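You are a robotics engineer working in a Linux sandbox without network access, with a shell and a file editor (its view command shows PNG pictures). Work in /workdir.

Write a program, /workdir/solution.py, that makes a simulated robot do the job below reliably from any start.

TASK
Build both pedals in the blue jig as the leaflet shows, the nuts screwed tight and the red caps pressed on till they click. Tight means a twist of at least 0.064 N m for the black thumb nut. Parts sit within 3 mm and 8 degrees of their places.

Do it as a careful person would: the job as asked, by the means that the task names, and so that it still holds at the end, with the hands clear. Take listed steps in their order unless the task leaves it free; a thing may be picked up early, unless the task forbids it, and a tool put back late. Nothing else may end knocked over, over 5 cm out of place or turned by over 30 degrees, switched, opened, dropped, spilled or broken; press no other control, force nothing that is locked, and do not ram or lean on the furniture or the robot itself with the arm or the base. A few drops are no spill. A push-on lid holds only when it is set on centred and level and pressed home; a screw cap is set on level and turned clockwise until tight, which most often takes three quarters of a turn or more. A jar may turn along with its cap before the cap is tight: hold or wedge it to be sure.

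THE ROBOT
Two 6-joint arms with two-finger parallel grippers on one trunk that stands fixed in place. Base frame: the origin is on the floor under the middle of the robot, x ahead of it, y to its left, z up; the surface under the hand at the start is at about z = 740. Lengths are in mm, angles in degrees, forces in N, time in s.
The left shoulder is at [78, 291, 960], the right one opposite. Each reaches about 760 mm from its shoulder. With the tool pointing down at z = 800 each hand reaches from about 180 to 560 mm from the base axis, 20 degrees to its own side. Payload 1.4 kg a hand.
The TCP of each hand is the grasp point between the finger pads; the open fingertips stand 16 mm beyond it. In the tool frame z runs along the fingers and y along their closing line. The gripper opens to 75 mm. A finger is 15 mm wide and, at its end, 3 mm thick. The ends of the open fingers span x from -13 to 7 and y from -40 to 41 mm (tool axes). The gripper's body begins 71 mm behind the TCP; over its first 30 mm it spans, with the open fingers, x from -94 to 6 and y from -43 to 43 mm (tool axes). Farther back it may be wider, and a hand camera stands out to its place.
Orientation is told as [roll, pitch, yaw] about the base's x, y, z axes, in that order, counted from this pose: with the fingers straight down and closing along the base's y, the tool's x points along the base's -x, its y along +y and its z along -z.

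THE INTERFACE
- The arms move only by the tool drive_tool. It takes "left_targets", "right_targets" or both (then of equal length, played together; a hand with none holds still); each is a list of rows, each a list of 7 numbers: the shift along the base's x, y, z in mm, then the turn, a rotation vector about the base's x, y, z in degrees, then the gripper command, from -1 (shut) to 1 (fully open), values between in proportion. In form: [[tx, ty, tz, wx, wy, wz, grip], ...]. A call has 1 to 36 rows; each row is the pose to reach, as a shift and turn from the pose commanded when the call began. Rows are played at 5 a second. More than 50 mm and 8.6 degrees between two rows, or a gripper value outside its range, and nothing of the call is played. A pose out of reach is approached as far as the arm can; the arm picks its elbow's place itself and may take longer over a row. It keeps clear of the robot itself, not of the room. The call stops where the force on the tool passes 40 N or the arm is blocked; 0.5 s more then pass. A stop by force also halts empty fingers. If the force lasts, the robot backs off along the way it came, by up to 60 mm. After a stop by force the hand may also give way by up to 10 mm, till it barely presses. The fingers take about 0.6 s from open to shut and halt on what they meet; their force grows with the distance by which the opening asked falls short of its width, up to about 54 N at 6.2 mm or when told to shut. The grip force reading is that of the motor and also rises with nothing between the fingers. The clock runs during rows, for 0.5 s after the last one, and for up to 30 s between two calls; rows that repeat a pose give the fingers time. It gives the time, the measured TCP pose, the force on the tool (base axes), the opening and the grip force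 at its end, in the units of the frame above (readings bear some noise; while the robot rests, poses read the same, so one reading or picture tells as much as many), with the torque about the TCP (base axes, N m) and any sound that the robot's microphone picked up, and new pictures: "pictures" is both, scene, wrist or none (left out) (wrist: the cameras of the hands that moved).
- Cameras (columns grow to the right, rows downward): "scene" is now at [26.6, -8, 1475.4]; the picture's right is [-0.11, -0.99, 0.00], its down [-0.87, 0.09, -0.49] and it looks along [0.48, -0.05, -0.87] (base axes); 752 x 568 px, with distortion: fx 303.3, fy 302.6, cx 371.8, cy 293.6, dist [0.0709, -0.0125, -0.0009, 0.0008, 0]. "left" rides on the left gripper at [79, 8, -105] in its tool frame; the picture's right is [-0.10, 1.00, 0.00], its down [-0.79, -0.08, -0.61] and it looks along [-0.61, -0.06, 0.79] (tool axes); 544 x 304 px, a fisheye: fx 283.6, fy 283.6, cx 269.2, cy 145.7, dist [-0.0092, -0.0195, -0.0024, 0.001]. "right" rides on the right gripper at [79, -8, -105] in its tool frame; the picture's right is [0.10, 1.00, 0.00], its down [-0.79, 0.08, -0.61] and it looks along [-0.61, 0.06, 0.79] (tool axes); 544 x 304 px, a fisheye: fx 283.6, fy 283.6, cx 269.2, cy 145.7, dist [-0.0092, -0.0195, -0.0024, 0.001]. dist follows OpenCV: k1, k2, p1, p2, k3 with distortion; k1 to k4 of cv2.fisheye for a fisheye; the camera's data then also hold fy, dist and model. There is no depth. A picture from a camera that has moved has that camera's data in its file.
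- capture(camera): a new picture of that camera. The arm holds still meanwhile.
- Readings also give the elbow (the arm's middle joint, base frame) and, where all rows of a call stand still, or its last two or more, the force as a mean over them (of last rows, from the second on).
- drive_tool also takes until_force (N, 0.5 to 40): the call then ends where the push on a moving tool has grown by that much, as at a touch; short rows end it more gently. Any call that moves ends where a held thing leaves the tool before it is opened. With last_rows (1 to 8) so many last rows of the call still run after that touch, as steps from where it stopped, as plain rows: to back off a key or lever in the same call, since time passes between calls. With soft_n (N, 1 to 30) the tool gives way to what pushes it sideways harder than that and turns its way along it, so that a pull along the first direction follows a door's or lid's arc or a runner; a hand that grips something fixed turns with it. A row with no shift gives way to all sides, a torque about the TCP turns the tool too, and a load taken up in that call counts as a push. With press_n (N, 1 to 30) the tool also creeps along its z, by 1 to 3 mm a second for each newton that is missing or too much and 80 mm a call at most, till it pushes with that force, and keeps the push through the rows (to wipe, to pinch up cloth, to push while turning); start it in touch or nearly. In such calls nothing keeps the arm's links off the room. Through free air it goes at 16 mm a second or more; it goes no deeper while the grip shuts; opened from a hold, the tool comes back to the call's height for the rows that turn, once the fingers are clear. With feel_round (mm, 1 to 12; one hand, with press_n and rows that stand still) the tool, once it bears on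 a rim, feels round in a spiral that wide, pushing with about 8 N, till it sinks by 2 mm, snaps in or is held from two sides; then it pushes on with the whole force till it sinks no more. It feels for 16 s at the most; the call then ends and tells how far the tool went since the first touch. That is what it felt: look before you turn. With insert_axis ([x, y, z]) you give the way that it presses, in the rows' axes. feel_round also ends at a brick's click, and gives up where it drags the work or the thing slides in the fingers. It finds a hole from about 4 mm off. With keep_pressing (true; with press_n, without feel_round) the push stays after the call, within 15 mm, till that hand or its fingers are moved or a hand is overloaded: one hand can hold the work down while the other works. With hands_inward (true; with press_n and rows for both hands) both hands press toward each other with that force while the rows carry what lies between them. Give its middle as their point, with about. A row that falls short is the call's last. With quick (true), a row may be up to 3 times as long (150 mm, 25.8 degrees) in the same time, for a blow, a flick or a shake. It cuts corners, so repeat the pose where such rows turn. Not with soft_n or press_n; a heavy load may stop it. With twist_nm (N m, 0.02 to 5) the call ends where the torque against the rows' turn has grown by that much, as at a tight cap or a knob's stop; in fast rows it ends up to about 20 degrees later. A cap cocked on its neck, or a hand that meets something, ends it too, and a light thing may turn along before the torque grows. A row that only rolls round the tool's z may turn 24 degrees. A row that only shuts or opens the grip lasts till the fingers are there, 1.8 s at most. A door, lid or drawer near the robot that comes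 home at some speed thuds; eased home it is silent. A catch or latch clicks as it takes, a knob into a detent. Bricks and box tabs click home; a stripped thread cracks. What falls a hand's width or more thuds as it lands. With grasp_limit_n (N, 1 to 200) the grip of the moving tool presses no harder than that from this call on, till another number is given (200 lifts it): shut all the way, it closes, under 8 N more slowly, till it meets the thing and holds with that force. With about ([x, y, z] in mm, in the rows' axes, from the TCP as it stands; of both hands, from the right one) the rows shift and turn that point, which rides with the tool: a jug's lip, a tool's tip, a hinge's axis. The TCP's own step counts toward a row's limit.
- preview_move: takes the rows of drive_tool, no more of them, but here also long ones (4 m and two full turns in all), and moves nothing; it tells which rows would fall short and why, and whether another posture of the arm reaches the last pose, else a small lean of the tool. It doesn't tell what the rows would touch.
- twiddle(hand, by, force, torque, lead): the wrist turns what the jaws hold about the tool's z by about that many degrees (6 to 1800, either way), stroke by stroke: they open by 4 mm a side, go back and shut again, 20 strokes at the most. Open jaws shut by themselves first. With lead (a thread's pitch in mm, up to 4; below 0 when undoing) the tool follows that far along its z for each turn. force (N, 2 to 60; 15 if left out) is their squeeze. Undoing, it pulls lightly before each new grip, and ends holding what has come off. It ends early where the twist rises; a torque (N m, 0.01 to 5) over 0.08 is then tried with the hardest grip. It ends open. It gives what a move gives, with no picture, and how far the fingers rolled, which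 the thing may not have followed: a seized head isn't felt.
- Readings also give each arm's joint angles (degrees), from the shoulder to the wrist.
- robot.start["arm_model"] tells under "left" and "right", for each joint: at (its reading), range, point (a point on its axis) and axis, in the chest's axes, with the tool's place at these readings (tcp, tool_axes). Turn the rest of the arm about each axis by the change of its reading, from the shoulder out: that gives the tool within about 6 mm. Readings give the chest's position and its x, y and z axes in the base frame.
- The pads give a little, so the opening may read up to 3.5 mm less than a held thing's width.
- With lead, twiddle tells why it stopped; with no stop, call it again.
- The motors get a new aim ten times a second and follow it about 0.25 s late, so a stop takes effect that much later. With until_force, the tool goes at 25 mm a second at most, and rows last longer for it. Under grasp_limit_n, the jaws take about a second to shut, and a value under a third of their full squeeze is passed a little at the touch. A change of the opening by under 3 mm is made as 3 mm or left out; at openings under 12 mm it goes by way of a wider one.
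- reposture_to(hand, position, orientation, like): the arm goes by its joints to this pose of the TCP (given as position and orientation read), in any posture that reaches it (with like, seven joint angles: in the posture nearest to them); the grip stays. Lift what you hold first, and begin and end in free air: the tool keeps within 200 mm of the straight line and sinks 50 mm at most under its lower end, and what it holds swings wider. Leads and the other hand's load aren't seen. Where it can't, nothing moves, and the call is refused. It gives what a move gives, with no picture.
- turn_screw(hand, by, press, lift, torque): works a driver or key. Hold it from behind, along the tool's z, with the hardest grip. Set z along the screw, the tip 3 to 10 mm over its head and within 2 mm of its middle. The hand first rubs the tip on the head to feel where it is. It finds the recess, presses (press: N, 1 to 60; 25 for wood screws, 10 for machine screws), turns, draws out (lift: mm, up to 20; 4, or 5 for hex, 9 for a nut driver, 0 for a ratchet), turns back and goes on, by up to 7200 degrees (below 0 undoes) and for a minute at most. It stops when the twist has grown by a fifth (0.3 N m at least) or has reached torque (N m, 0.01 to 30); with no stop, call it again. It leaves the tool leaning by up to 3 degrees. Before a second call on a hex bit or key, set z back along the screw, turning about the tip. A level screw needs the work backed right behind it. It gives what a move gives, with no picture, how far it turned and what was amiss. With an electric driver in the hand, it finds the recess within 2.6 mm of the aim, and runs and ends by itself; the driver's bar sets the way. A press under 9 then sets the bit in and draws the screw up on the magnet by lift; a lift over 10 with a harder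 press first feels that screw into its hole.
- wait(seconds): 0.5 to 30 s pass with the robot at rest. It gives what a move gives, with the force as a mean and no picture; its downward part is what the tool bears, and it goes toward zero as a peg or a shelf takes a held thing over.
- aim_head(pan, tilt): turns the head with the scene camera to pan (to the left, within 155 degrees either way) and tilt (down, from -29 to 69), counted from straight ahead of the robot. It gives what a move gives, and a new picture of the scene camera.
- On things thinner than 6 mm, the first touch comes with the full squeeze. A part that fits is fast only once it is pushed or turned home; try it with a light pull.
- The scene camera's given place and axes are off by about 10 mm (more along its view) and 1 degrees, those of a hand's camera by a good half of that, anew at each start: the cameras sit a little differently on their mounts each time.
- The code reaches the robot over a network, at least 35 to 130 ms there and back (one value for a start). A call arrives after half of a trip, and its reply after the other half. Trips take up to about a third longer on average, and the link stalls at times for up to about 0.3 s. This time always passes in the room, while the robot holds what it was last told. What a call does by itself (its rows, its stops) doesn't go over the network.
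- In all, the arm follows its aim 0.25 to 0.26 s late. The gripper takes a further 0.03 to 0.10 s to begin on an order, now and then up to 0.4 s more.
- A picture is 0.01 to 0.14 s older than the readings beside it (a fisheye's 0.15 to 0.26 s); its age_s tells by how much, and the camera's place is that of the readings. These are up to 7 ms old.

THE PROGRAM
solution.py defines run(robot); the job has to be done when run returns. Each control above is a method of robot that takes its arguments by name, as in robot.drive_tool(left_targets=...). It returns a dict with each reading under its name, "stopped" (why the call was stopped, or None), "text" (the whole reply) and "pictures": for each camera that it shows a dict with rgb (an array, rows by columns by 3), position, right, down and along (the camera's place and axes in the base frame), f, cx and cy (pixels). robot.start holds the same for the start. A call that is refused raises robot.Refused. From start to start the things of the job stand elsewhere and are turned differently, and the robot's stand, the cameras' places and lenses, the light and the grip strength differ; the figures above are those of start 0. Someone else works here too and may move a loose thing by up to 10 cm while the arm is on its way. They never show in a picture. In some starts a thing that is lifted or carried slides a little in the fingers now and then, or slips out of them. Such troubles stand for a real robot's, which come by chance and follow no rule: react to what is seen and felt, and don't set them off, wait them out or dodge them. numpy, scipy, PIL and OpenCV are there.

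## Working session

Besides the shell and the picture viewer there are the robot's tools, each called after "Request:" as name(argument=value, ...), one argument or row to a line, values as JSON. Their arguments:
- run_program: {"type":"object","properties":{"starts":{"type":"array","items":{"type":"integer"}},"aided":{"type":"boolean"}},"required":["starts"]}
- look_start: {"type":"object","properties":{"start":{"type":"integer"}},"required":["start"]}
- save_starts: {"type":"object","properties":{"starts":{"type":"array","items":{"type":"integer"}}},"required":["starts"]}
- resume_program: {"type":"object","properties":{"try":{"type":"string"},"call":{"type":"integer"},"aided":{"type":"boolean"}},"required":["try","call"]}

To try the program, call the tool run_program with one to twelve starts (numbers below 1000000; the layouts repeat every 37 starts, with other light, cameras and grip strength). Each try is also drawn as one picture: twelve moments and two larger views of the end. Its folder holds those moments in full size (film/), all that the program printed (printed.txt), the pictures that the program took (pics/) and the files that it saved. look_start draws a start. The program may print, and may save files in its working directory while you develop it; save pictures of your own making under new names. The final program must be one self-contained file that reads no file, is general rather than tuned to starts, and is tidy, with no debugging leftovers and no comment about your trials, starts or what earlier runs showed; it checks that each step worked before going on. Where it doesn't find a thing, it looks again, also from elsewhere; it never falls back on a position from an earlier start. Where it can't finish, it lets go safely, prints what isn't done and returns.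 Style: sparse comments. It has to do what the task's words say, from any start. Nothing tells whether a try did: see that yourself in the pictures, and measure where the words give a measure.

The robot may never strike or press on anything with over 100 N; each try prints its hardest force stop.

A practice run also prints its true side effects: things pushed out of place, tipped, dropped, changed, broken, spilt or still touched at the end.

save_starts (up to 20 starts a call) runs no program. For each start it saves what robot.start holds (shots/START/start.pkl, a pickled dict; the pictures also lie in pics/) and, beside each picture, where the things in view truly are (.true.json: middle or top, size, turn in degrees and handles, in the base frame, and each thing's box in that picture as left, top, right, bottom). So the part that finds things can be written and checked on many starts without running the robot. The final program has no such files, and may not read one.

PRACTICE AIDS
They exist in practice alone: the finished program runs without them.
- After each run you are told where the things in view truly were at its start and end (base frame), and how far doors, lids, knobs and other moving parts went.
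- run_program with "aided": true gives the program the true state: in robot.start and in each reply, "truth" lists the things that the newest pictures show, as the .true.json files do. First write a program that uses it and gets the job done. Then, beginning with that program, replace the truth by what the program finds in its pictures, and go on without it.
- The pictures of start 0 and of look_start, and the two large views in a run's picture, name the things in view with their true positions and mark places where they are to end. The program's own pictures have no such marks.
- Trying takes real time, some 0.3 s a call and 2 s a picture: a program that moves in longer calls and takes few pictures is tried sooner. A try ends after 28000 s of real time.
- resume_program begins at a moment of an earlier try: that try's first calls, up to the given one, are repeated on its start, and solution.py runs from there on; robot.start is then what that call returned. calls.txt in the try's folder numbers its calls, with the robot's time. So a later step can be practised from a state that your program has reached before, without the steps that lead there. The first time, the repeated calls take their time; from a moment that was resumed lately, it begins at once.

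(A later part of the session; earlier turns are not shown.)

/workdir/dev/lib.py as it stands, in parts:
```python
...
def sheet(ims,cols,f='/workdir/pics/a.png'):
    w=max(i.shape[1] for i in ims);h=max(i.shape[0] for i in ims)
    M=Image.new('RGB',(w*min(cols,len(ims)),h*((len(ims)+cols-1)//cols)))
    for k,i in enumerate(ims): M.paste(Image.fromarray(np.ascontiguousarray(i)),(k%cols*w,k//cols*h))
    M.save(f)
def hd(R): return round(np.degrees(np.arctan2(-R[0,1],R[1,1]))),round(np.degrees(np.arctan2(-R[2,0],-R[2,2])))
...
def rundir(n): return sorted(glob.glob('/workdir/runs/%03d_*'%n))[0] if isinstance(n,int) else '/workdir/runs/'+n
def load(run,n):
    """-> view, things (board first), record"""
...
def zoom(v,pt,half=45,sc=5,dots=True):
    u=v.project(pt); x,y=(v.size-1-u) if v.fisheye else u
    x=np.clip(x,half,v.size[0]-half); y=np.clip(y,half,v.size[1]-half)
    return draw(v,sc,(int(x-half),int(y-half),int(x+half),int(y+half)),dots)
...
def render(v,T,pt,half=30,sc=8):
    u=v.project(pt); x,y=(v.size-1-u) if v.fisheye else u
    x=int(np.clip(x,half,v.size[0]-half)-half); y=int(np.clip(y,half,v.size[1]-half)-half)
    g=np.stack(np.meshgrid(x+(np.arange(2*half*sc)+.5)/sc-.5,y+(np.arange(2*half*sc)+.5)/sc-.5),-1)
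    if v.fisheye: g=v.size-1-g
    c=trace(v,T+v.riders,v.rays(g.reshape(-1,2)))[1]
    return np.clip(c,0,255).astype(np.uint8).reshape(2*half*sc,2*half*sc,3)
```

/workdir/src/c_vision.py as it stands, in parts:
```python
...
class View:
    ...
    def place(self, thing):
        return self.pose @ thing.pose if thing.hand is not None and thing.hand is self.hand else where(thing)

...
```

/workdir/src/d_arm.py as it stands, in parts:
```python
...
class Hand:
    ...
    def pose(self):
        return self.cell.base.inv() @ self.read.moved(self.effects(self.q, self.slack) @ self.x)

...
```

```bash
cd /workdir; cat src/g_find.py; cat dev/lib.py dev/hooks.py dev/ed.py; cat lg.sh
```

```text
ON_END, ON_BACK, ON_SIDE, INVERTED = np.eye(3), turn(Y, 90), turn(X, 90), turn(X, 180)
RESTS = {'body': (ON_END, ON_BACK, ON_SIDE, INVERTED), 'cap': (ON_END, ON_BACK, INVERTED), 'spindle': (ON_END, turn(Y, 93)),
         'reflector': (ON_END, ON_BACK, ON_SIDE), **{kind: (ON_END, ON_BACK) for kind in RINGS}}
SIGHTS = [(0, 0, 100), (0, 0, 150), (-70, 0, 110), (-90, 0, 170), (-30, 100, 110), (-30, -100, 110)]  # in the tool's frame
LOOKS = {'spindle': (MIRROR, STEEL), 'seal': (GREEN,), 'large bearing': (STEEL, DARK), 'body': (ALLOY,),
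         'small bearing': (STEEL, ROSE, PINK, RED), 'bush': (BRASS,), 'nut': (BLACK,), 'cap': (RED,), 'reflector': (AMBER,)}


def unlikeness(colour, stuffs):
    """Squared distance of tints from the shades that these stuffs take on."""
    misses = []
    for stuff in stuffs:
        lit, shaded = tint(COLOURS[stuff])
        hue = 0.055 + 0.09 * np.linalg.norm(lit[1:]) ** 1.5
        tolerance = np.array([0.4, hue, 1.2 * hue])
        offset, way = (colour - shaded) / tolerance, (lit - shaded) / tolerance
        share = np.clip(offset @ way / (way @ way + 1e-6), -0.2, 1.2)
        misses.append(((offset - share[..., None] * way) ** 2).sum(-1))
    return np.min(misses, 0)


def within(points, margin=0.0):
    return ((points[..., :2] > AREA[0] - margin) & (points[..., :2] < AREA[1] + margin)).all(-1)


def floor_at(point):
    if abs(point[0] - JIG_X) < 32 and abs(point[1]) < 125:
        return JIG_TOP
    return 0.0 if BOARD_X[0] < point[0] < BOARD_X[1] and BOARD_Y[0] < point[1] < BOARD_Y[1] else -THICKNESS


def apart(a, b):
    """The gap between two things; below 0, how deep the first reaches into the second."""
    points = where(b).local(where(a) @ a.skin)
    return min(solid.distance(points).min() for solid in b.solids)


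def evidence(view, known, kind):
    """For each pixel: does it show a thing of this kind (1) or not (-1)? Where something known may hide one, 0."""
    uv = np.stack(np.meshgrid(*(np.arange(0.5, n, 2) for n in view.size)), -1)
    ground = view.at_height(uv, -THICKNESS)
    near = view.inside(uv) & within(ground, 110) & (ground[..., 0] > AREA[0, 0] + 3)
    stuff = np.full(near.shape, FINGER)
    stuff[near] = trace(view, known + view.riders, view.rays(uv[near]))[2]
    twins = unlikeness(tint(COLOURS), LOOKS[kind]).min(1) < 10
    twins[[OTHER, WOOD, MAT]], twins[FINGER] = False, True
    hidden, doubtful = (cv2.resize(cv2.dilate(mask.astype(np.uint8), np.ones((grow, grow))), view.rgb.shape[1::-1]) > 0
                        for mask, grow in ((~np.isin(stuff, (OTHER, WOOD, MAT, BLUE)), 1), (twins[stuff], 3)))
    colour = tint(cv2.GaussianBlur(view.image, (0, 0), 0.6)) - view.cast
    votes = np.tanh((np.minimum(unlikeness(colour, (WOOD, MAT)), 14) - unlikeness(colour, LOOKS[kind])) / 5)
    return np.where(doubtful, 0, np.where(hidden, np.maximum(votes, 0), votes)).astype(np.float32)


class Silhouette:
    """A kind of part as convex pieces, to be matched with the evidence of some views."""

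    def __init__(self, kind, views, votes):
        pieces, a = [], np.radians(np.arange(0, 360, 30))
        for solid in SHAPES[kind]:
            if isinstance(solid, Block):
                pieces.append(solid.corners)
            else:
                pieces += [np.vstack([np.c_[r * np.cos(a), r * np.sin(a), z + 0 * a] for r, z in solid.profile[k:k + 2]])
                           for k in np.flatnonzero(solid.z1 > solid.z0)]
        self.points, self.cuts = np.vstack(pieces), np.cumsum([len(piece) for piece in pieces])[:-1]
        self.middle = (self.points.min(0) + self.points.max(0)) / 2
        self.radius = np.linalg.norm(self.points - self.middle, axis=1).max()
        self.kind, self.views, self.votes = kind, views, votes

    def resting(self, place, R, floor):
        offsets = (self.points - self.middle) @ R.T
        return Pose(np.r_[place[:2], floor - offsets[:, 2].min()] - R @ self.middle, R)

    def draw(self, view, pose):
        """A patch that adds up the evidence inside the outline, less that just around it; and its corner in the picture."""
        uv = view.project(pose @ self.points)
        corner = np.floor(uv.min(0)).astype(int) - 5
        mask = np.zeros(np.minimum(np.ceil(uv.max(0)).astype(int) - corner + 6, 500)[::-1], np.uint8)
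        for piece in np.split(np.round((uv - corner) * 16).astype(np.int32), self.cuts):
            cv2.fillConvexPoly(mask, cv2.convexHull(piece), 1, 8, 4)
        return mask, corner

    def scale(self, view, pose):
        return (np.linalg.norm(pose @ self.middle - view.camera.p) / view.f[0] / self.radius) ** 2 * (1 if view.fisheye else 0.4)

    def score(self, pose):
        total = 0.0
        for view, votes in zip(self.views, self.votes):
            mask, corner = self.draw(view, pose)
            total += float((patch(votes, corner, mask.shape[::-1]) * mask).sum()) * self.scale(view, pose)
        return total

    def merit(self, known, thing):
        """How well the thing's edges, outline and shading agree with the views; less if it reaches into other things."""
        inside, outside, area, misses = 0.0, 0.0, 1.0, [np.zeros(1)]
        for view, votes in zip(self.views, self.votes):
            mask, corner = self.draw(view, thing.pose)
            seen = patch(votes, corner, mask.shape[::-1])
            inside += (seen * mask).sum()
            outside += (np.maximum(seen, 0) * (cv2.dilate(mask, np.ones((9, 9))) - cv2.dilate(mask, np.ones((3, 3))))).sum()
            area += (np.abs(seen) * mask).sum()
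            uv = np.argwhere(cv2.erode(mask, np.ones((3, 3))))[::3, ::-1] + corner
            uv = uv[view.inside(uv)]
            _, colour, _, owner = trace(view, [thing] + known + view.riders, view.rays(uv))
            miss = (tint(sample(view.image, uv)) - tint(colour))[owner == 0, 0]
            misses += [miss - np.median(miss)] if len(miss) else []
        thing.found *= min(1, thing.shown / 25)
        sunk = np.clip(-2 - min(apart(thing, other) for other in known), 0, 6)
        thing.parts = thing.found, (inside - outside) / area, np.minimum(np.concatenate(misses) ** 2, 1).mean() #DEV
        return thing.found + 0.6 * (inside - outside) / area - 2 * np.minimum(np.concatenate(misses) ** 2, 1).mean() - 0.12 * sunk

    def guesses(self, place, reach):
        """For each way of resting, the best place nearby; best first."""
        steps = np.linspace(-reach, reach, 31)
        shifts = np.stack(np.meshgrid(steps, steps, [0.0]), -1).reshape(-1, 3)
        floors = {floor_at(place + self.radius * d) for d in (X, -X, Y, -Y)}
        found = []
        for rest, floor in itertools.product(RESTS[self.kind], floors):
            upright = abs(rest[2, 2]) > 0.9
            for yaw in range(0, SYMMETRY.get(self.kind, 1) if upright else 360, 6 if self.kind == 'spindle' else 12):
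                pose, total = self.resting(place, turn(Z, yaw) @ rest, floor), 0.0
                for view, votes in zip(self.views, self.votes):
                    mask, corner = self.draw(view, pose)
                    moves = view.project(pose @ self.middle + shifts) - view.project(pose @ self.middle)
                    wide = int(min(np.abs(moves).max(), 150)) + 2
                    sums = cv2.matchTemplate(patch(votes, corner - wide, np.add(mask.shape[::-1], 2 * wide)), mask.astype(np.float32), cv2.TM_CCORR)
                    total = total + sample(sums, moves + wide)[:, 0] * self.scale(view, pose)
                found.append((total.max(), pose.shifted(shifts[total.argmax()])))
        return sorted(found, key=lambda guess: -guess[0])

    def climb(self, pose):
        rng, score = np.random.default_rng(0), self.score(pose)
        for size in np.geomspace(1, 0.15, 260):
            step = rng.standard_normal(6) * (rng.random(6) < 0.5) * size * (2.5, 2.5, 2.5, 0.1, 0.1, 0.1)
            other = pose.turned(rot(step[3:]), pose @ self.middle).shifted(step[:3])
            better = self.score(other)
            if better > score:
                pose, score = other, better
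        return score, pose


def patch(image, corner, size):
    out = np.zeros(size[::-1], np.float32)
    low, high = np.maximum(corner, 0), np.minimum(np.add(corner, size), image.shape[::-1])
    if (high > low).all():
        out[low[1] - corner[1]:high[1] - corner[1], low[0] - corner[0]:high[0] - corner[0]] = image[low[1]:high[1], low[0]:high[0]]
    return out


def sightings(view, votes, kind):
    """Places where a view shows something of about the right colour and size; likeliest first."""
    shape = Silhouette(kind, [], [])
    height = min(shape.middle[2], 25) - 6
    ground = np.stack(np.meshgrid(*(np.arange(a - 80, b + 80, 2.0) for a, b in AREA.T), [height], indexing='ij'), -1)[:, :, 0]
    uv = view.project(ground)
    flat = np.maximum(sample(votes, uv)[..., 0], 0) * view.inside(uv)
    size = min(shape.radius, 40) / 2
    peaks = cv2.GaussianBlur(flat, (0, 0), 0.6 * size) - 1.3 * cv2.GaussianBlur(flat, (0, 0), 1.6 * size)
    tops = np.argwhere((peaks == cv2.dilate(peaks, np.ones((2 * int(size) + 3,) * 2))) & (peaks > 0.03) & within(ground))
    return sorted(((float(peaks[i, j]), ground[i, j]) for i, j in tops), key=lambda top: -top[0])


def find_board(cell, picture):
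    """The board's pose in the base frame, from the blue jig and then all edges; None where it does not show."""
    given = camera_pose(picture)
    view = View(picture, given)
    blue = cv2.morphologyEx((tint(view.image)[..., 1:] < (-0.25, -0.15)).all(2).astype(np.uint8), cv2.MORPH_CLOSE, np.ones((5, 5)))
    count, labels, stats, _ = cv2.connectedComponentsWithStats(blue)
    for k in 1 + np.argsort(-stats[1:, cv2.CC_STAT_AREA])[:4]:
        points = view.at_height(np.argwhere(labels == k)[:, ::-1], TABLE_HEIGHT + THICKNESS + JIG_TOP - 4)[:, :2]
        middle, sides, yaw = cv2.minAreaRect(points.astype(np.float32))
        if 170 < max(sides) < 300 and min(sides) < 130:
            base = Pose((*middle, TABLE_HEIGHT + THICKNESS), turn(Z, wrap(yaw + 90 * (sides[0] > sides[1]), 180))) @ Pose(-X * JIG_X)
            seen = View(picture, base.inv() @ given, cov=hinged(base.local(given.p) * -1 + X * JIG_X, (12, 12, 15), (1.5, 1.5, 2.5)))
            search(seen, [cell.board], seen)
            balance(seen, [cell.board])
            fit([seen], cell.scene(), [seen], reaches=(5, 3, 2, 2))
            if cell.board.found > 0.45:
                R = turn(Z, (given @ seen.pose.inv()).yaw)
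                return Pose((*(given.p - R @ seen.pose.p)[:2], TABLE_HEIGHT + THICKNESS), R), seen
    return None, None


def overview(cell):
    """A view from the head, with both hands out of the way."""
    for hand in cell.hands:
        cell.park(hand)
    for pan, tilt in ((0, 58), (-15, 50), (15, 66)):
        base, view = find_board(cell, cell.robot.aim_head(pan=pan, tilt=tilt)['pictures']['scene'])
        if view:
            view.riders = [cell.shelf] + [hand.body() for hand in cell.hands]
            return base, view
    raise Trouble('the board with the jig is not to be seen')


def vantage(cell, point, taken=(), hands=None):
    """A hand and a pose from which its camera sees the point and much of the board, and not as the views taken did."""
    R = np.array([attitude(heading, tilt) for heading in range(-120, 121, 15) for tilt in range(-20, 41, 10)])
    marks, options = np.array([solid.centre for solid in cell.board.solids if solid.radius < 100]), []
    for hand, sight in itertools.product(hands or cell.hands, SIGHTS):
        p = point - R @ sight
        eye = p + R @ hand.mount.p
        local = (marks - eye[:, None]) @ (R @ hand.mount.R)
        shown = ((np.abs(local[..., :2]) < local[..., 2:] * (1.1, 0.45)).all(2) * 250 / np.linalg.norm(local, axis=2)).sum(1)
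        cost = hand.reach(p, R)[1] + awkwardness(R) / 2 + 5 / (1 + shown / 3)
        cost += np.linalg.norm(eye - point, axis=1) / 60 + np.linalg.norm(p - hand.pose.p, axis=1) / 300 + hand.parked
        for view in taken:
            cost += 8 * np.exp(7 * (unit(eye - point) @ unit(view.camera.p - point) - 1))
        options += [(cost[k], hand, Pose(p[k], R[k])) for k in np.flatnonzero(np.isfinite(cost))]
    room, solid, best = Room(cell.obstacles()), Room(cell.scene()).points - point, (np.inf, None, None)
    for cost, hand, pose in sorted(options, key=lambda option: option[0]):
        if cost < best[0] and room.clearance(pose, hand.shape(FULL_GAP)) > 8:
            way = unit(pose @ hand.mount.p - point)
            hiding = (solid @ way > 15) & (np.linalg.norm(np.cross(solid, way), axis=1) < 14)
            best = min(best, (cost + min(hiding.sum() / 20, 4), hand, pose), key=lambda option: option[0])
    if best[1] is None:
        raise Trouble('no hand can look at that place')
    return best[1:]


def glance(cell, point, taken=(), hands=None):
    hand, pose = vantage(cell, point, taken, hands)
    cell.travel(hand, pose, FULL_GAP)
    return cell.look(hand)


def candidates(known, kind, views, place):
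    """Things of this kind, posed near the place, that could explain the views; each with its merit, the best first."""
    shape = Silhouette(kind, views, [evidence(view, known, kind) for view in views])
    poses, found = [], []
    for _, pose in shape.guesses(place, 30):
        if len(poses) < 7 and all(angle(pose.axis, other.axis) > 35 or kind in SYMMETRY and abs(pose.R[:, 1] @ other.R[:, 1]) < 0.8
                                  for other in poses):
            poses.append(pose)
    loose, resting = (2.5, 6), ((2.5, 2.5, 0.1), (0.3, 0.3, 6))
    for pose, play in [(shape.climb(pose)[1], loose) for pose in poses] + [(pose, resting) for pose in poses if kind in RINGS]:
        thing = Thing(kind, LIT[kind], pose, hinged(pose.R @ shape.middle, *play))
        fit(views, known + [thing], [thing], only=[thing], reaches=(5, 4, 3, 2))
        found.append((shape.merit(known, thing), thing))
    return sorted(found, key=lambda pair: -pair[0])


def inspect(cell, part, place, views=()):
    """Looks at a place from several sides, and takes what lies there for the part if it fits."""
    views, place = [view for view in views if view.fisheye and view.good], np.r_[place[:2], floor_at(place) + 10]
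    taken, best = list(views), None
    while len(taken) < 4:
        taken.append(glance(cell, place, taken))
        views += taken[-1:] * taken[-1].good
        if len(views) < 2:
            continue
        (merit, best), *others = candidates(cell.scene(), part.kind, views, place)
        either_way = part.kind in RINGS or part.kind == 'reflector'
        turned = [(m, angle(other.pose.axis, best.pose.axis)) for m, other in others]
        lead = merit - max([m for m, a in turned if 25 < a < (155 if either_way else 181)], default=-9)
        say('  inspect', part.kind, f1(place), '->', f1(best.pose.p), f1(best.pose.axis), 'merit %.2f (%.2f %.2f %.2f) lead %.2f' % (merit, *best.parts, lead)) #DEV
        if merit < 0.05 or merit > 0.45 and lead > 0.1:
            break
        place = best.pose @ best.skin.mean(0)
    if best is None or merit < 0.3 or best.found < 0.3:
        return False
    pose = best.pose
    if pose.axis[2] > 0.997 and part.kind not in SYMMETRY:
        pose = Pose(pose.p)
    part.put(pose, hinged(pose.R @ best.skin.mean(0), 0.8, 1.5))
    part.trusted, part.traced, part.misses, part.rise = True, True, 0, 24
    return True


def hunt(cell, part, view=None):
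    """Finds a part: where it was last, then from the head, then all over the bench."""
    part.trusted, tried = False, []

    def views():
        if part.traced:
            last = part.pose @ part.skin.mean(0)
            yield glance(cell, np.r_[np.clip(last[:2], *AREA), floor_at(last) + 10]), [last]
        yield view or overview(cell)[1], []
        for x, y in itertools.product((60, 240, -60), (-90, 90, -280, 280)):
            with contextlib.suppress(Trouble):
                yield glance(cell, np.array([x, y, 0.0])), []

    for seen, places in views():
        sighted = sightings(seen, evidence(seen, cell.scene(), part.kind), part.kind)[:3]
        say('  hunt', part.kind, [('%.2f' % s, f1(p[:2])) for s, p in sighted]) #DEV
        for place in places + [place for _, place in sighted]:
            if all(np.linalg.norm((place - other)[:2]) > 22 for other in tried):
                tried.append(place)
                with contextlib.suppress(Trouble):
                    if inspect(cell, part, place, [seen]):
                        return
    raise Trouble('a %s is not to be found' % part.kind)
import sys,pickle,glob,json,os,time
for _f in sorted(glob.glob('/workdir/src/[a-y]_*.py')): exec(compile(open(_f).read(),_f,'exec'))
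from PIL import Image
np.set_printoptions(precision=2,suppress=True,linewidth=200)
def say(*a): pass
def note(*a): pass
def stamp(*a): return ''
class Fake:
    class Refused(Exception): pass
    def __init__(s,n): s.start=pickle.load(open(f'/workdir/shots/{n}/start.pkl','rb'))
def draw(v,sc=2,crop=None,dots=True):
    im=cv2.resize(v.rgb,None,fx=sc,fy=sc,interpolation=cv2.INTER_CUBIC)
    if dots:
      for u,n,m,w in zip(v.edges.uv,v.edges.normal,v.miss,v.weight):
        c=(0,255,0) if w>.3 and abs(m)<1 else (255,0,255) if w>.3 else (255,0,0)
        cv2.circle(im,tuple(np.round(((u+.5)*sc-.5)*8).astype(int)),9,c,-1,cv2.LINE_AA,3)
    if v.fisheye: im=im[::-1,::-1]
    if crop: im=im[int(crop[1]*sc):int(crop[3]*sc),int(crop[0]*sc):int(crop[2]*sc)]
    return np.ascontiguousarray(im)
def sheet(ims,cols,f='/workdir/pics/a.png'):
    w=max(i.shape[1] for i in ims);h=max(i.shape[0] for i in ims)
    M=Image.new('RGB',(w*min(cols,len(ims)),h*((len(ims)+cols-1)//cols)))
    for k,i in enumerate(ims): M.paste(Image.fromarray(np.ascontiguousarray(i)),(k%cols*w,k//cols*h))
    M.save(f)
def hd(R): return round(np.degrees(np.arctan2(-R[0,1],R[1,1]))),round(np.degrees(np.arctan2(-R[2,0],-R[2,2])))
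def f1(v): return '['+' '.join('%.1f'%a for a in np.ravel(v))+']'
def f6(e): return f1(e[:3])+f1(np.degrees(e[3:]))
class FH:
    pass
def rundir(n): return sorted(glob.glob('/workdir/runs/%03d_*'%n))[0] if isinstance(n,int) else '/workdir/runs/'+n
def load(run,n):
    """-> view, things (board first), record"""
    r=pickle.load(open(rundir(run)+'/look_%03d.pkl'%n,'rb'))
    f,c,d,fe=r['lens']; h=FH(); h.pose=Pose(*r['pose'])
    rgb=r['rgb'] if 'rgb' in r else cv2.imdecode(r['png'],1)
    v=View(dict(rgb=rgb,f=f[0],fy=f[1],cx=c[0],cy=c[1],dist=d,model='fisheye' if fe else ''),h.pose,Pose(*r['mount']),r['cov'],h)
    fg=Thing('fingers',finger_solids(r['gap'])); fg.hand=h; fg.trusted=False; v.riders=[fg]
    T=[Thing('board',board_solids())]
    for k,p,R,inh,tr,free,cov,p0,R0 in r['parts']:
        t=Thing(k,SHAPES[k],Pose(p,R),cov); t.hand=h if inh else None; t.trusted=tr; t.free=free; t.before=Pose(p0,R0) if free else None; T.append(t)
    T[0].free=False
    return v,T,r
def zoom(v,pt,half=45,sc=5,dots=True):
    u=v.project(pt); x,y=(v.size-1-u) if v.fisheye else u
    x=np.clip(x,half,v.size[0]-half); y=np.clip(y,half,v.size[1]-half)
    return draw(v,sc,(int(x-half),int(y-half),int(x+half),int(y+half)),dots)
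def replies(run):
    out=[]
    with open(rundir(run)+'/replies.pkl','rb') as f:
        while 1:
            try: out.append(pickle.load(f))
            except EOFError: return out
def origin(n):
    lb=[t['centre'] for c in ('scene','left','right') for t in json.load(open(f'/workdir/shots/{n%37}/pics/000_{c}.true.json'))['things'] if t['name']=='large pedal bearing']
    O=np.mean(np.unique(lb,axis=0),0); O[2]=752; return O
def true_bodies(n):
    th={tuple(t['centre']):t for c in ('scene','left','right') for t in json.load(open(f'/workdir/shots/{n%37}/pics/000_{c}.true.json'))['things'] if t['name']=='pedal body'}
    return [(np.array(k)-origin(n),t['yaw'],t['tilt']) for k,t in th.items()]
def state(run,n):
    import io
    class R: n=0; time=0; Refused=Fake.Refused
    r=R()
    class U(pickle.Unpickler):
        def persistent_load(s,p): return r if p[0]=='robot' else Fake.Refused if p[0]=='refused' else globals()[p[1]] if p[0]=='class' else SHAPES[p[1]]
    return U(open(rundir(run)+'/state_%03d.pkl'%n,'rb')).load()[2]
def render(v,T,pt,half=30,sc=8):
    u=v.project(pt); x,y=(v.size-1-u) if v.fisheye else u
    x=int(np.clip(x,half,v.size[0]-half)-half); y=int(np.clip(y,half,v.size[1]-half)-half)
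    g=np.stack(np.meshgrid(x+(np.arange(2*half*sc)+.5)/sc-.5,y+(np.arange(2*half*sc)+.5)/sc-.5),-1)
    if v.fisheye: g=v.size-1-g
    c=trace(v,T+v.riders,v.rays(g.reshape(-1,2)))[1]
    return np.clip(c,0,255).astype(np.uint8).reshape(2*half*sc,2*half*sc,3)
import pickle, time as _time
LOG=[]; _T0=_time.time()
def f1(v): return '['+' '.join('%.1f'%a for a in np.ravel(v))+']'
def f6(e): return f1(e[:3])+f1(np.degrees(e[3:]))
def say(*a):
    with open('log.txt','a') as f: print(*a,file=f)
def note(tag,hand,view,expected,found,free,poses):
    n=len(LOG); cell=hand.cell
    rec=dict(n=n,side=hand.side,png=cv2.imencode('.png',view.rgb)[1],lens=(view.f,view.c,view.dist,view.fisheye),pose=(view.pose.p,view.pose.R),expected=(expected.p,expected.R),mount=(view.mount.p,view.mount.R),cov=view.cov,gap=hand.gap,
        read=(hand.read.p,hand.read.R),q=hand.q,slack=hand.slack,base=(cell.base.p,cell.base.R),found=found,call=cell.robot.n,
        parts=[(t.kind,t.pose.p,t.pose.R,t.hand is not None,t.trusted,t in free,t.cov,poses[free.index(t)].p if t in free else None,poses[free.index(t)].R if t in free else None) for t in cell.parts if t.trusted],
        stats=[(t.kind,t.done,t.shown,t.found) for t in cell.parts if t.trusted])
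    LOG.append(n); pickle.dump(rec,open('look_%03d.pkl'%n,'wb'))
    say('  #%d c%d %s %d %.2f e%s'%(n,cell.robot.n,hand.side[0],len(view.miss),found,f6(view.pose.minus(expected))),*['| %s %d %.2f d%s'%(t.kind,t.shown,t.found,f6(t.pose.minus(p))) for t,p in zip(free,poses)])
class Counted:
    def __init__(s,robot,n=0,start=None): s._r=robot; s.time=0; s.n=n; s.start=start or robot.start; s.Refused=robot.Refused; s.spent={}
    def __getattr__(s,name):
        f=getattr(s._r,name)
        def call(**k):
            t0=_time.time(); s.n+=1; s.last=f(**k); s.time=s.last.get('time',s.time); s.spent[name]=s.spent.get(name,0)+_time.time()-t0
            with open('replies.pkl','ab') as o: pickle.dump((s.n,name,k,{a:b for a,b in s.last.items() if a not in('pictures',)}),o)
            for l in s.last.get('text','').split('\n'):
                if any(w in l for w in('heard','out of reach','leant','left the')): say('  TEXT c%d'%s.n,l[:200])
            return s.last
        return call
import io as _io, sys as _sys
class _P(pickle.Pickler):
    def persistent_id(s,o):
        if isinstance(o,Counted): return ('robot',)
        if isinstance(o,type) and o.__name__=='Refused': return ('refused',)
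        if isinstance(o,type) and globals().get(o.__name__) is o: return ('class',o.__name__)
        if isinstance(o,list):
            for k,v in SHAPES.items():
                if o is v: return ('shape',k)
    def reducer_override(s,o):
        if isinstance(o,(Block,Turned)): o.outlines={}
        if isinstance(o,Hand): o.shapes={}
        return NotImplemented
def stamp(c): return '(c%d t%.0f r%.0f)'%(c.robot.n,c.robot.time,_time.time()-_T0)
def checkpoint(c,extra=None):
    n=c.robot.n
    with open('state_%03d.pkl'%n,'wb') as f: _P(f).dump((n,len(LOG),c,extra))
    say('== checkpoint',stamp(c),{k:round(v) for k,v in c.robot.spent.items()})
def resume(robot):
    import base64,zlib
    r=Counted(robot)
    class U(pickle.Unpickler):
        def persistent_load(s,p): return r if p[0]=='robot' else robot.Refused if p[0]=='refused' else globals()[p[1]] if p[0]=='class' else SHAPES[p[1]]
    r.n,k,c,extra=U(_io.BytesIO(zlib.decompress(base64.b64decode(STATE)))).load()
    LOG.extend(range(k)); r.last=robot.start
    c.board=Thing('board',board_solids())
    return c
def hd(R): return '(%d,%d)'%(round(np.degrees(np.arctan2(-R[0,1],R[1,1]))),round(np.degrees(np.arctan2(-R[2,0],-R[2,2]))))
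def show(l): return '%s%s%s g%s d%.0f to%s'%(l.hand.side[0],hd((l.source@l.grip.pose).R),hd((l.target@l.grip.pose).R),f1(l.grip.point[1:]),l.drop,f1(l.target.p[:2]))
def st(hand,r=None): return 'gap %.1f F%s lag%s'%(hand.gap,f1(hand.force),f1(hand.lag))
def sub(f,a,b,n=1):
    f=f if '/' in f else '/workdir/src/'+[x for x in __import__('os').listdir('/workdir/src') if x.startswith(f+'_')][0]
    s=open(f).read(); assert s.count(a)>=1,(f,a)
    assert n==0 or s.count(a)==1,('ambiguous',f,a)
    open(f,'w').write(s.replace(a,b))
#!/bin/bash
# lg.sh run_start [from-call to-call] : compact log
f=/workdir/runs/$1/log.txt
if [ -z "$2" ]; then grep -v -E '^  #|^    miss |checkpoint|^pick|^  shut|^later|^  STOP|  raised|  hunt|missing\?' $f | sed -E 's/ gap [0-9.]+ F/ F/; s/ to\[[-0-9. ]*\]//; s/ r[0-9]+\)/)/' | cut -c1-150
else awk -v a=$2 -v b=$3 '{ if (match($0,/[ (]c[0-9]+ /)) c=substr($0,RSTART+2,RLENGTH-3)+0; if (c>=a && c<=b) print }' $f | cut -c1-185; fi
```

```bash
cd /workdir; export OMP_NUM_THREADS=1; cat > t24.py <<'E'
exec(open('dev/lib.py').read())
ims=[]
for run,n in [('025_start93',72),('025_start93',73),('025_start45',115),('025_start40',103),('025_start62',None),('025_start70',None)]:
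    if n is None:
        for f in sorted(glob.glob(rundir(run)+'/look_*.pkl')):
            r=pickle.load(open(f,'rb'))
            if any(p[0]=='small bearing' and p[3] for p in r['parts']): n=r['n']+1; break
    v,T,r=load(run,n)
    t=[t for t in T if t.hand is not None]
    if not t: print(run,n,'none'); continue
    t=t[0]
    c=v.place(t)@(0,0,3)
    print(run,n,t.kind,hd(v.pose.R),[s for s in r['stats'] if s[0]==t.kind])
    ims+= [zoom(v,c,26,6,False), render(v,T,c,26,6)]
sheet(ims,4)
E
python3 t24.py
```

```text
025_start93 72 small bearing (15, 30) [('small bearing', False, 9, 0.6666666666666666), ('small bearing', False, 39, 0.3934990878551961)]
025_start93 73 small bearing (15, 31) [('small bearing', False, 0, 0.0), ('small bearing', False, 39, 0.32802951615834375)]
025_start45 115 small bearing (15, 25) [('small bearing', False, 42, 0.5063197981503118), ('small bearing', True, 0, 0.0)]
025_start40 103 small bearing (-15, 30) [('small bearing', False, 39, 0.14784606774326886), ('small bearing', True, 10, 0.3125058700760156)]
025_start62 124 small bearing (30, 36) [('small bearing', False, 8, 0.5), ('small bearing', False, 35, 0.24969314461012396)]
025_start70 88 small bearing (15, 33) [('small bearing', False, 0, 0.0), ('small bearing', False, 40, 0.3220852811342309)]
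```

View /workdir/pics/a.png

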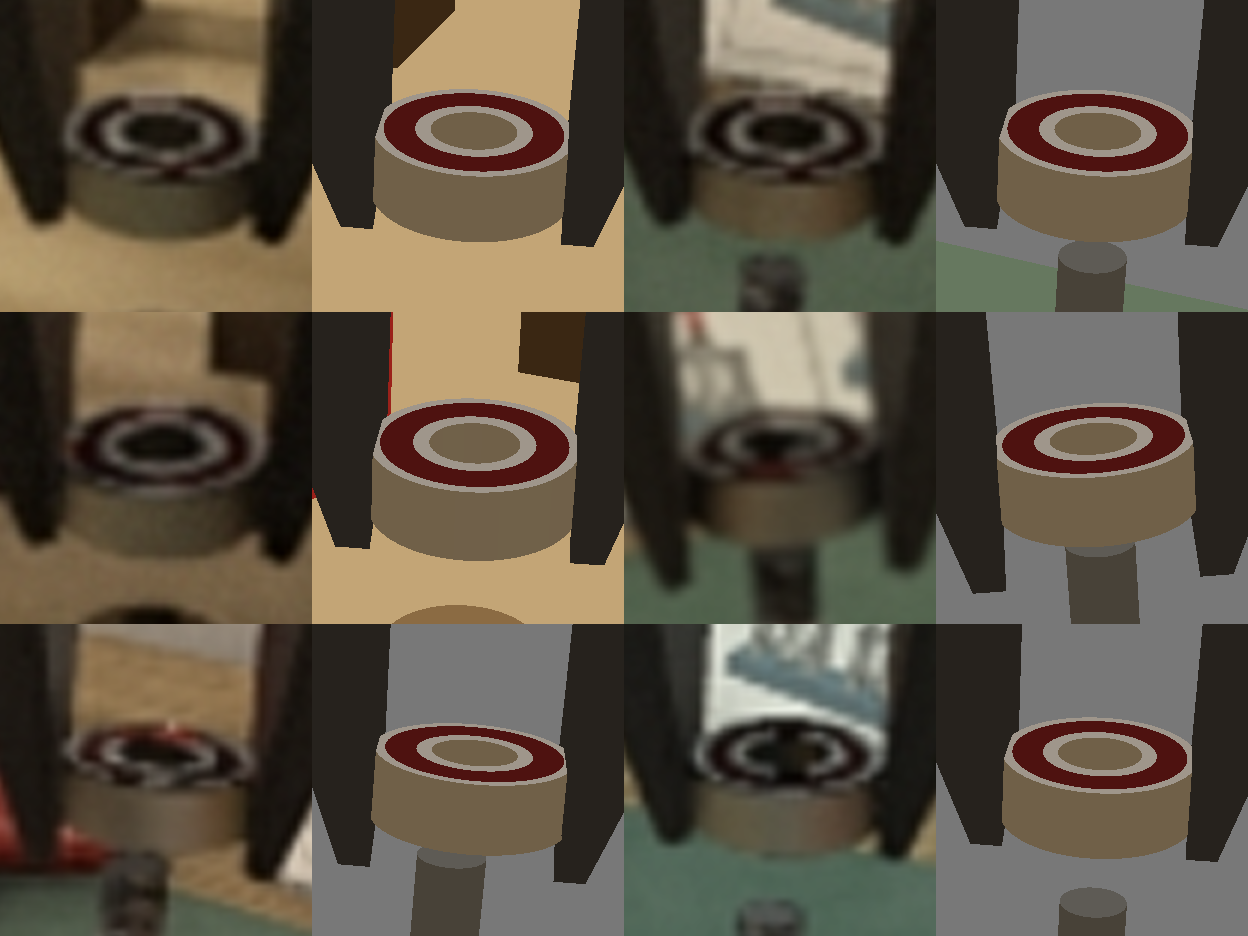

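```bash
cd /workdir; export OMP_NUM_THREADS=1; cat > t25.py <<'E'
exec(open('dev/lib.py').read())
# collect looks with a held or just-seated bearing
out=[]
for d in sorted(glob.glob('runs/02[1245]_*')+glob.glob('runs/020_*')):
    run=os.path.basename(d)
    for f in sorted(glob.glob(d+'/look_*.pkl')):
        r=pickle.load(open(f,'rb'))
        for p,s in zip(r['parts'],r.get('stats',[None]*99)):
            if p[3] and s is not None: out.append((run,r['n'],p[0],hd(r['pose'][1])[1],s[2],s[3]))
pickle.dump(out,open('off/held.pkl','wb'))
import collections
print(collections.Counter(o[2] for o in out))
print(collections.Counter(o[0] for o in out if o[2]=='small bearing'))
E
time python3 t25.py; cat t17.py
```

```text
Counter({'body': 298, 'spindle': 157, 'cap': 152, 'large bearing': 106, 'seal': 104, 'small bearing': 91, 'reflector': 85, 'nut': 67, 'bush': 62})
Counter({'021_start52': 10, '025_start39': 9, '025_start44': 9, '025_start40': 8, '025_start62': 8, '025_start70': 8, '021_start60': 6, '024_start0': 6, '025_start45': 6, '020_start19': 5, '021_start47': 5, '025_start93': 5, '020_start13': 2, '024_start4': 2, '024_start13': 1, '024_start19': 1})
exec(open('/workdir/dev/lib.py').read())
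import re
order=list(STEPS)
def scan(v,T,kind,y,shade):
    home=Pose((JIG_X,y,STEPS[kind][0])); t=Thing(kind,SHAPES[kind]); out=[]; t.shade=shade
    for h in np.arange(5.5 if kind=='nut' else 0,STEPS[kind][2][0][0]+3 if kind not in('seal','large bearing','body','reflector') else 11,2.5):
        t.put(home.shifted(Z*h),spread((.4,.4,1.5),2)); fit([v],T+[t],[t],only=[t],reaches=(4,2,2))
        if t.pose.p[2]-home.p[2]>-1.8: out.append((t.found*min(1,t.shown/8),t.pose.p[2]-home.p[2],t.shown))
    return max(out,default=(0,0,0))
res={}
SH=(1,.6,.35)
for run in sys.argv[1:]:
    L=open(rundir(run)+'/log.txt').read().split('\n')
    for i,l in enumerate(L):
        m=re.match(r'  in seat (.*?) \[(.*?)\] (\S+) (\d+) (\w+)',l)
        if not m: continue
        n=int(next(re.match(r'  #(\d+)',x) for x in L[i::-1] if x.startswith('  #')).group(1)); kind=m.group(1)
        v,T,r=load(run,n); balance(v,T)
        mine=[t for t in T if t.kind==kind and abs(t.pose.p[0]-JIG_X)<8 and abs(t.pose.p[1])<110]
        tgt=[x for x in L[i::-1] if x.startswith('route '+kind)][0]; y=float(re.findall(r'to\[\S+ (\S+)\]',tgt)[-1])
        T=[t for t in T if not(t in mine and abs(t.pose.p[1]-y)<5)]
        ss=[scan(v,T,kind,y,s) for s in SH]; s=max(ss); nxt=''
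        k=order.index(kind)
        if kind in('spindle','seal','body','small bearing','bush') and s[0]>.3 and s[1]<1.8:
            t=Thing(kind,SHAPES[kind],Pose((JIG_X,y,STEPS[kind][0]))); nxt=order[k+1]; res.setdefault(nxt+' ABSENT',[]).append('/'.join('%.2f@%.0f'%scan(v,T+[t],nxt,y,q)[:2] for q in SH))
        res.setdefault(kind,[]).append('/'.join('%.2f@%.0f'%q[:2] for q in ss)+('(%s#%d)'%(run[2:].replace('_start','s'),n) if s[0]<.5 else ''))
for k in sorted(res): print(k,*sorted(res[k]),sep='  ')
real	0m4.078s
user	0m0.803s
sys	0m0.427s
```

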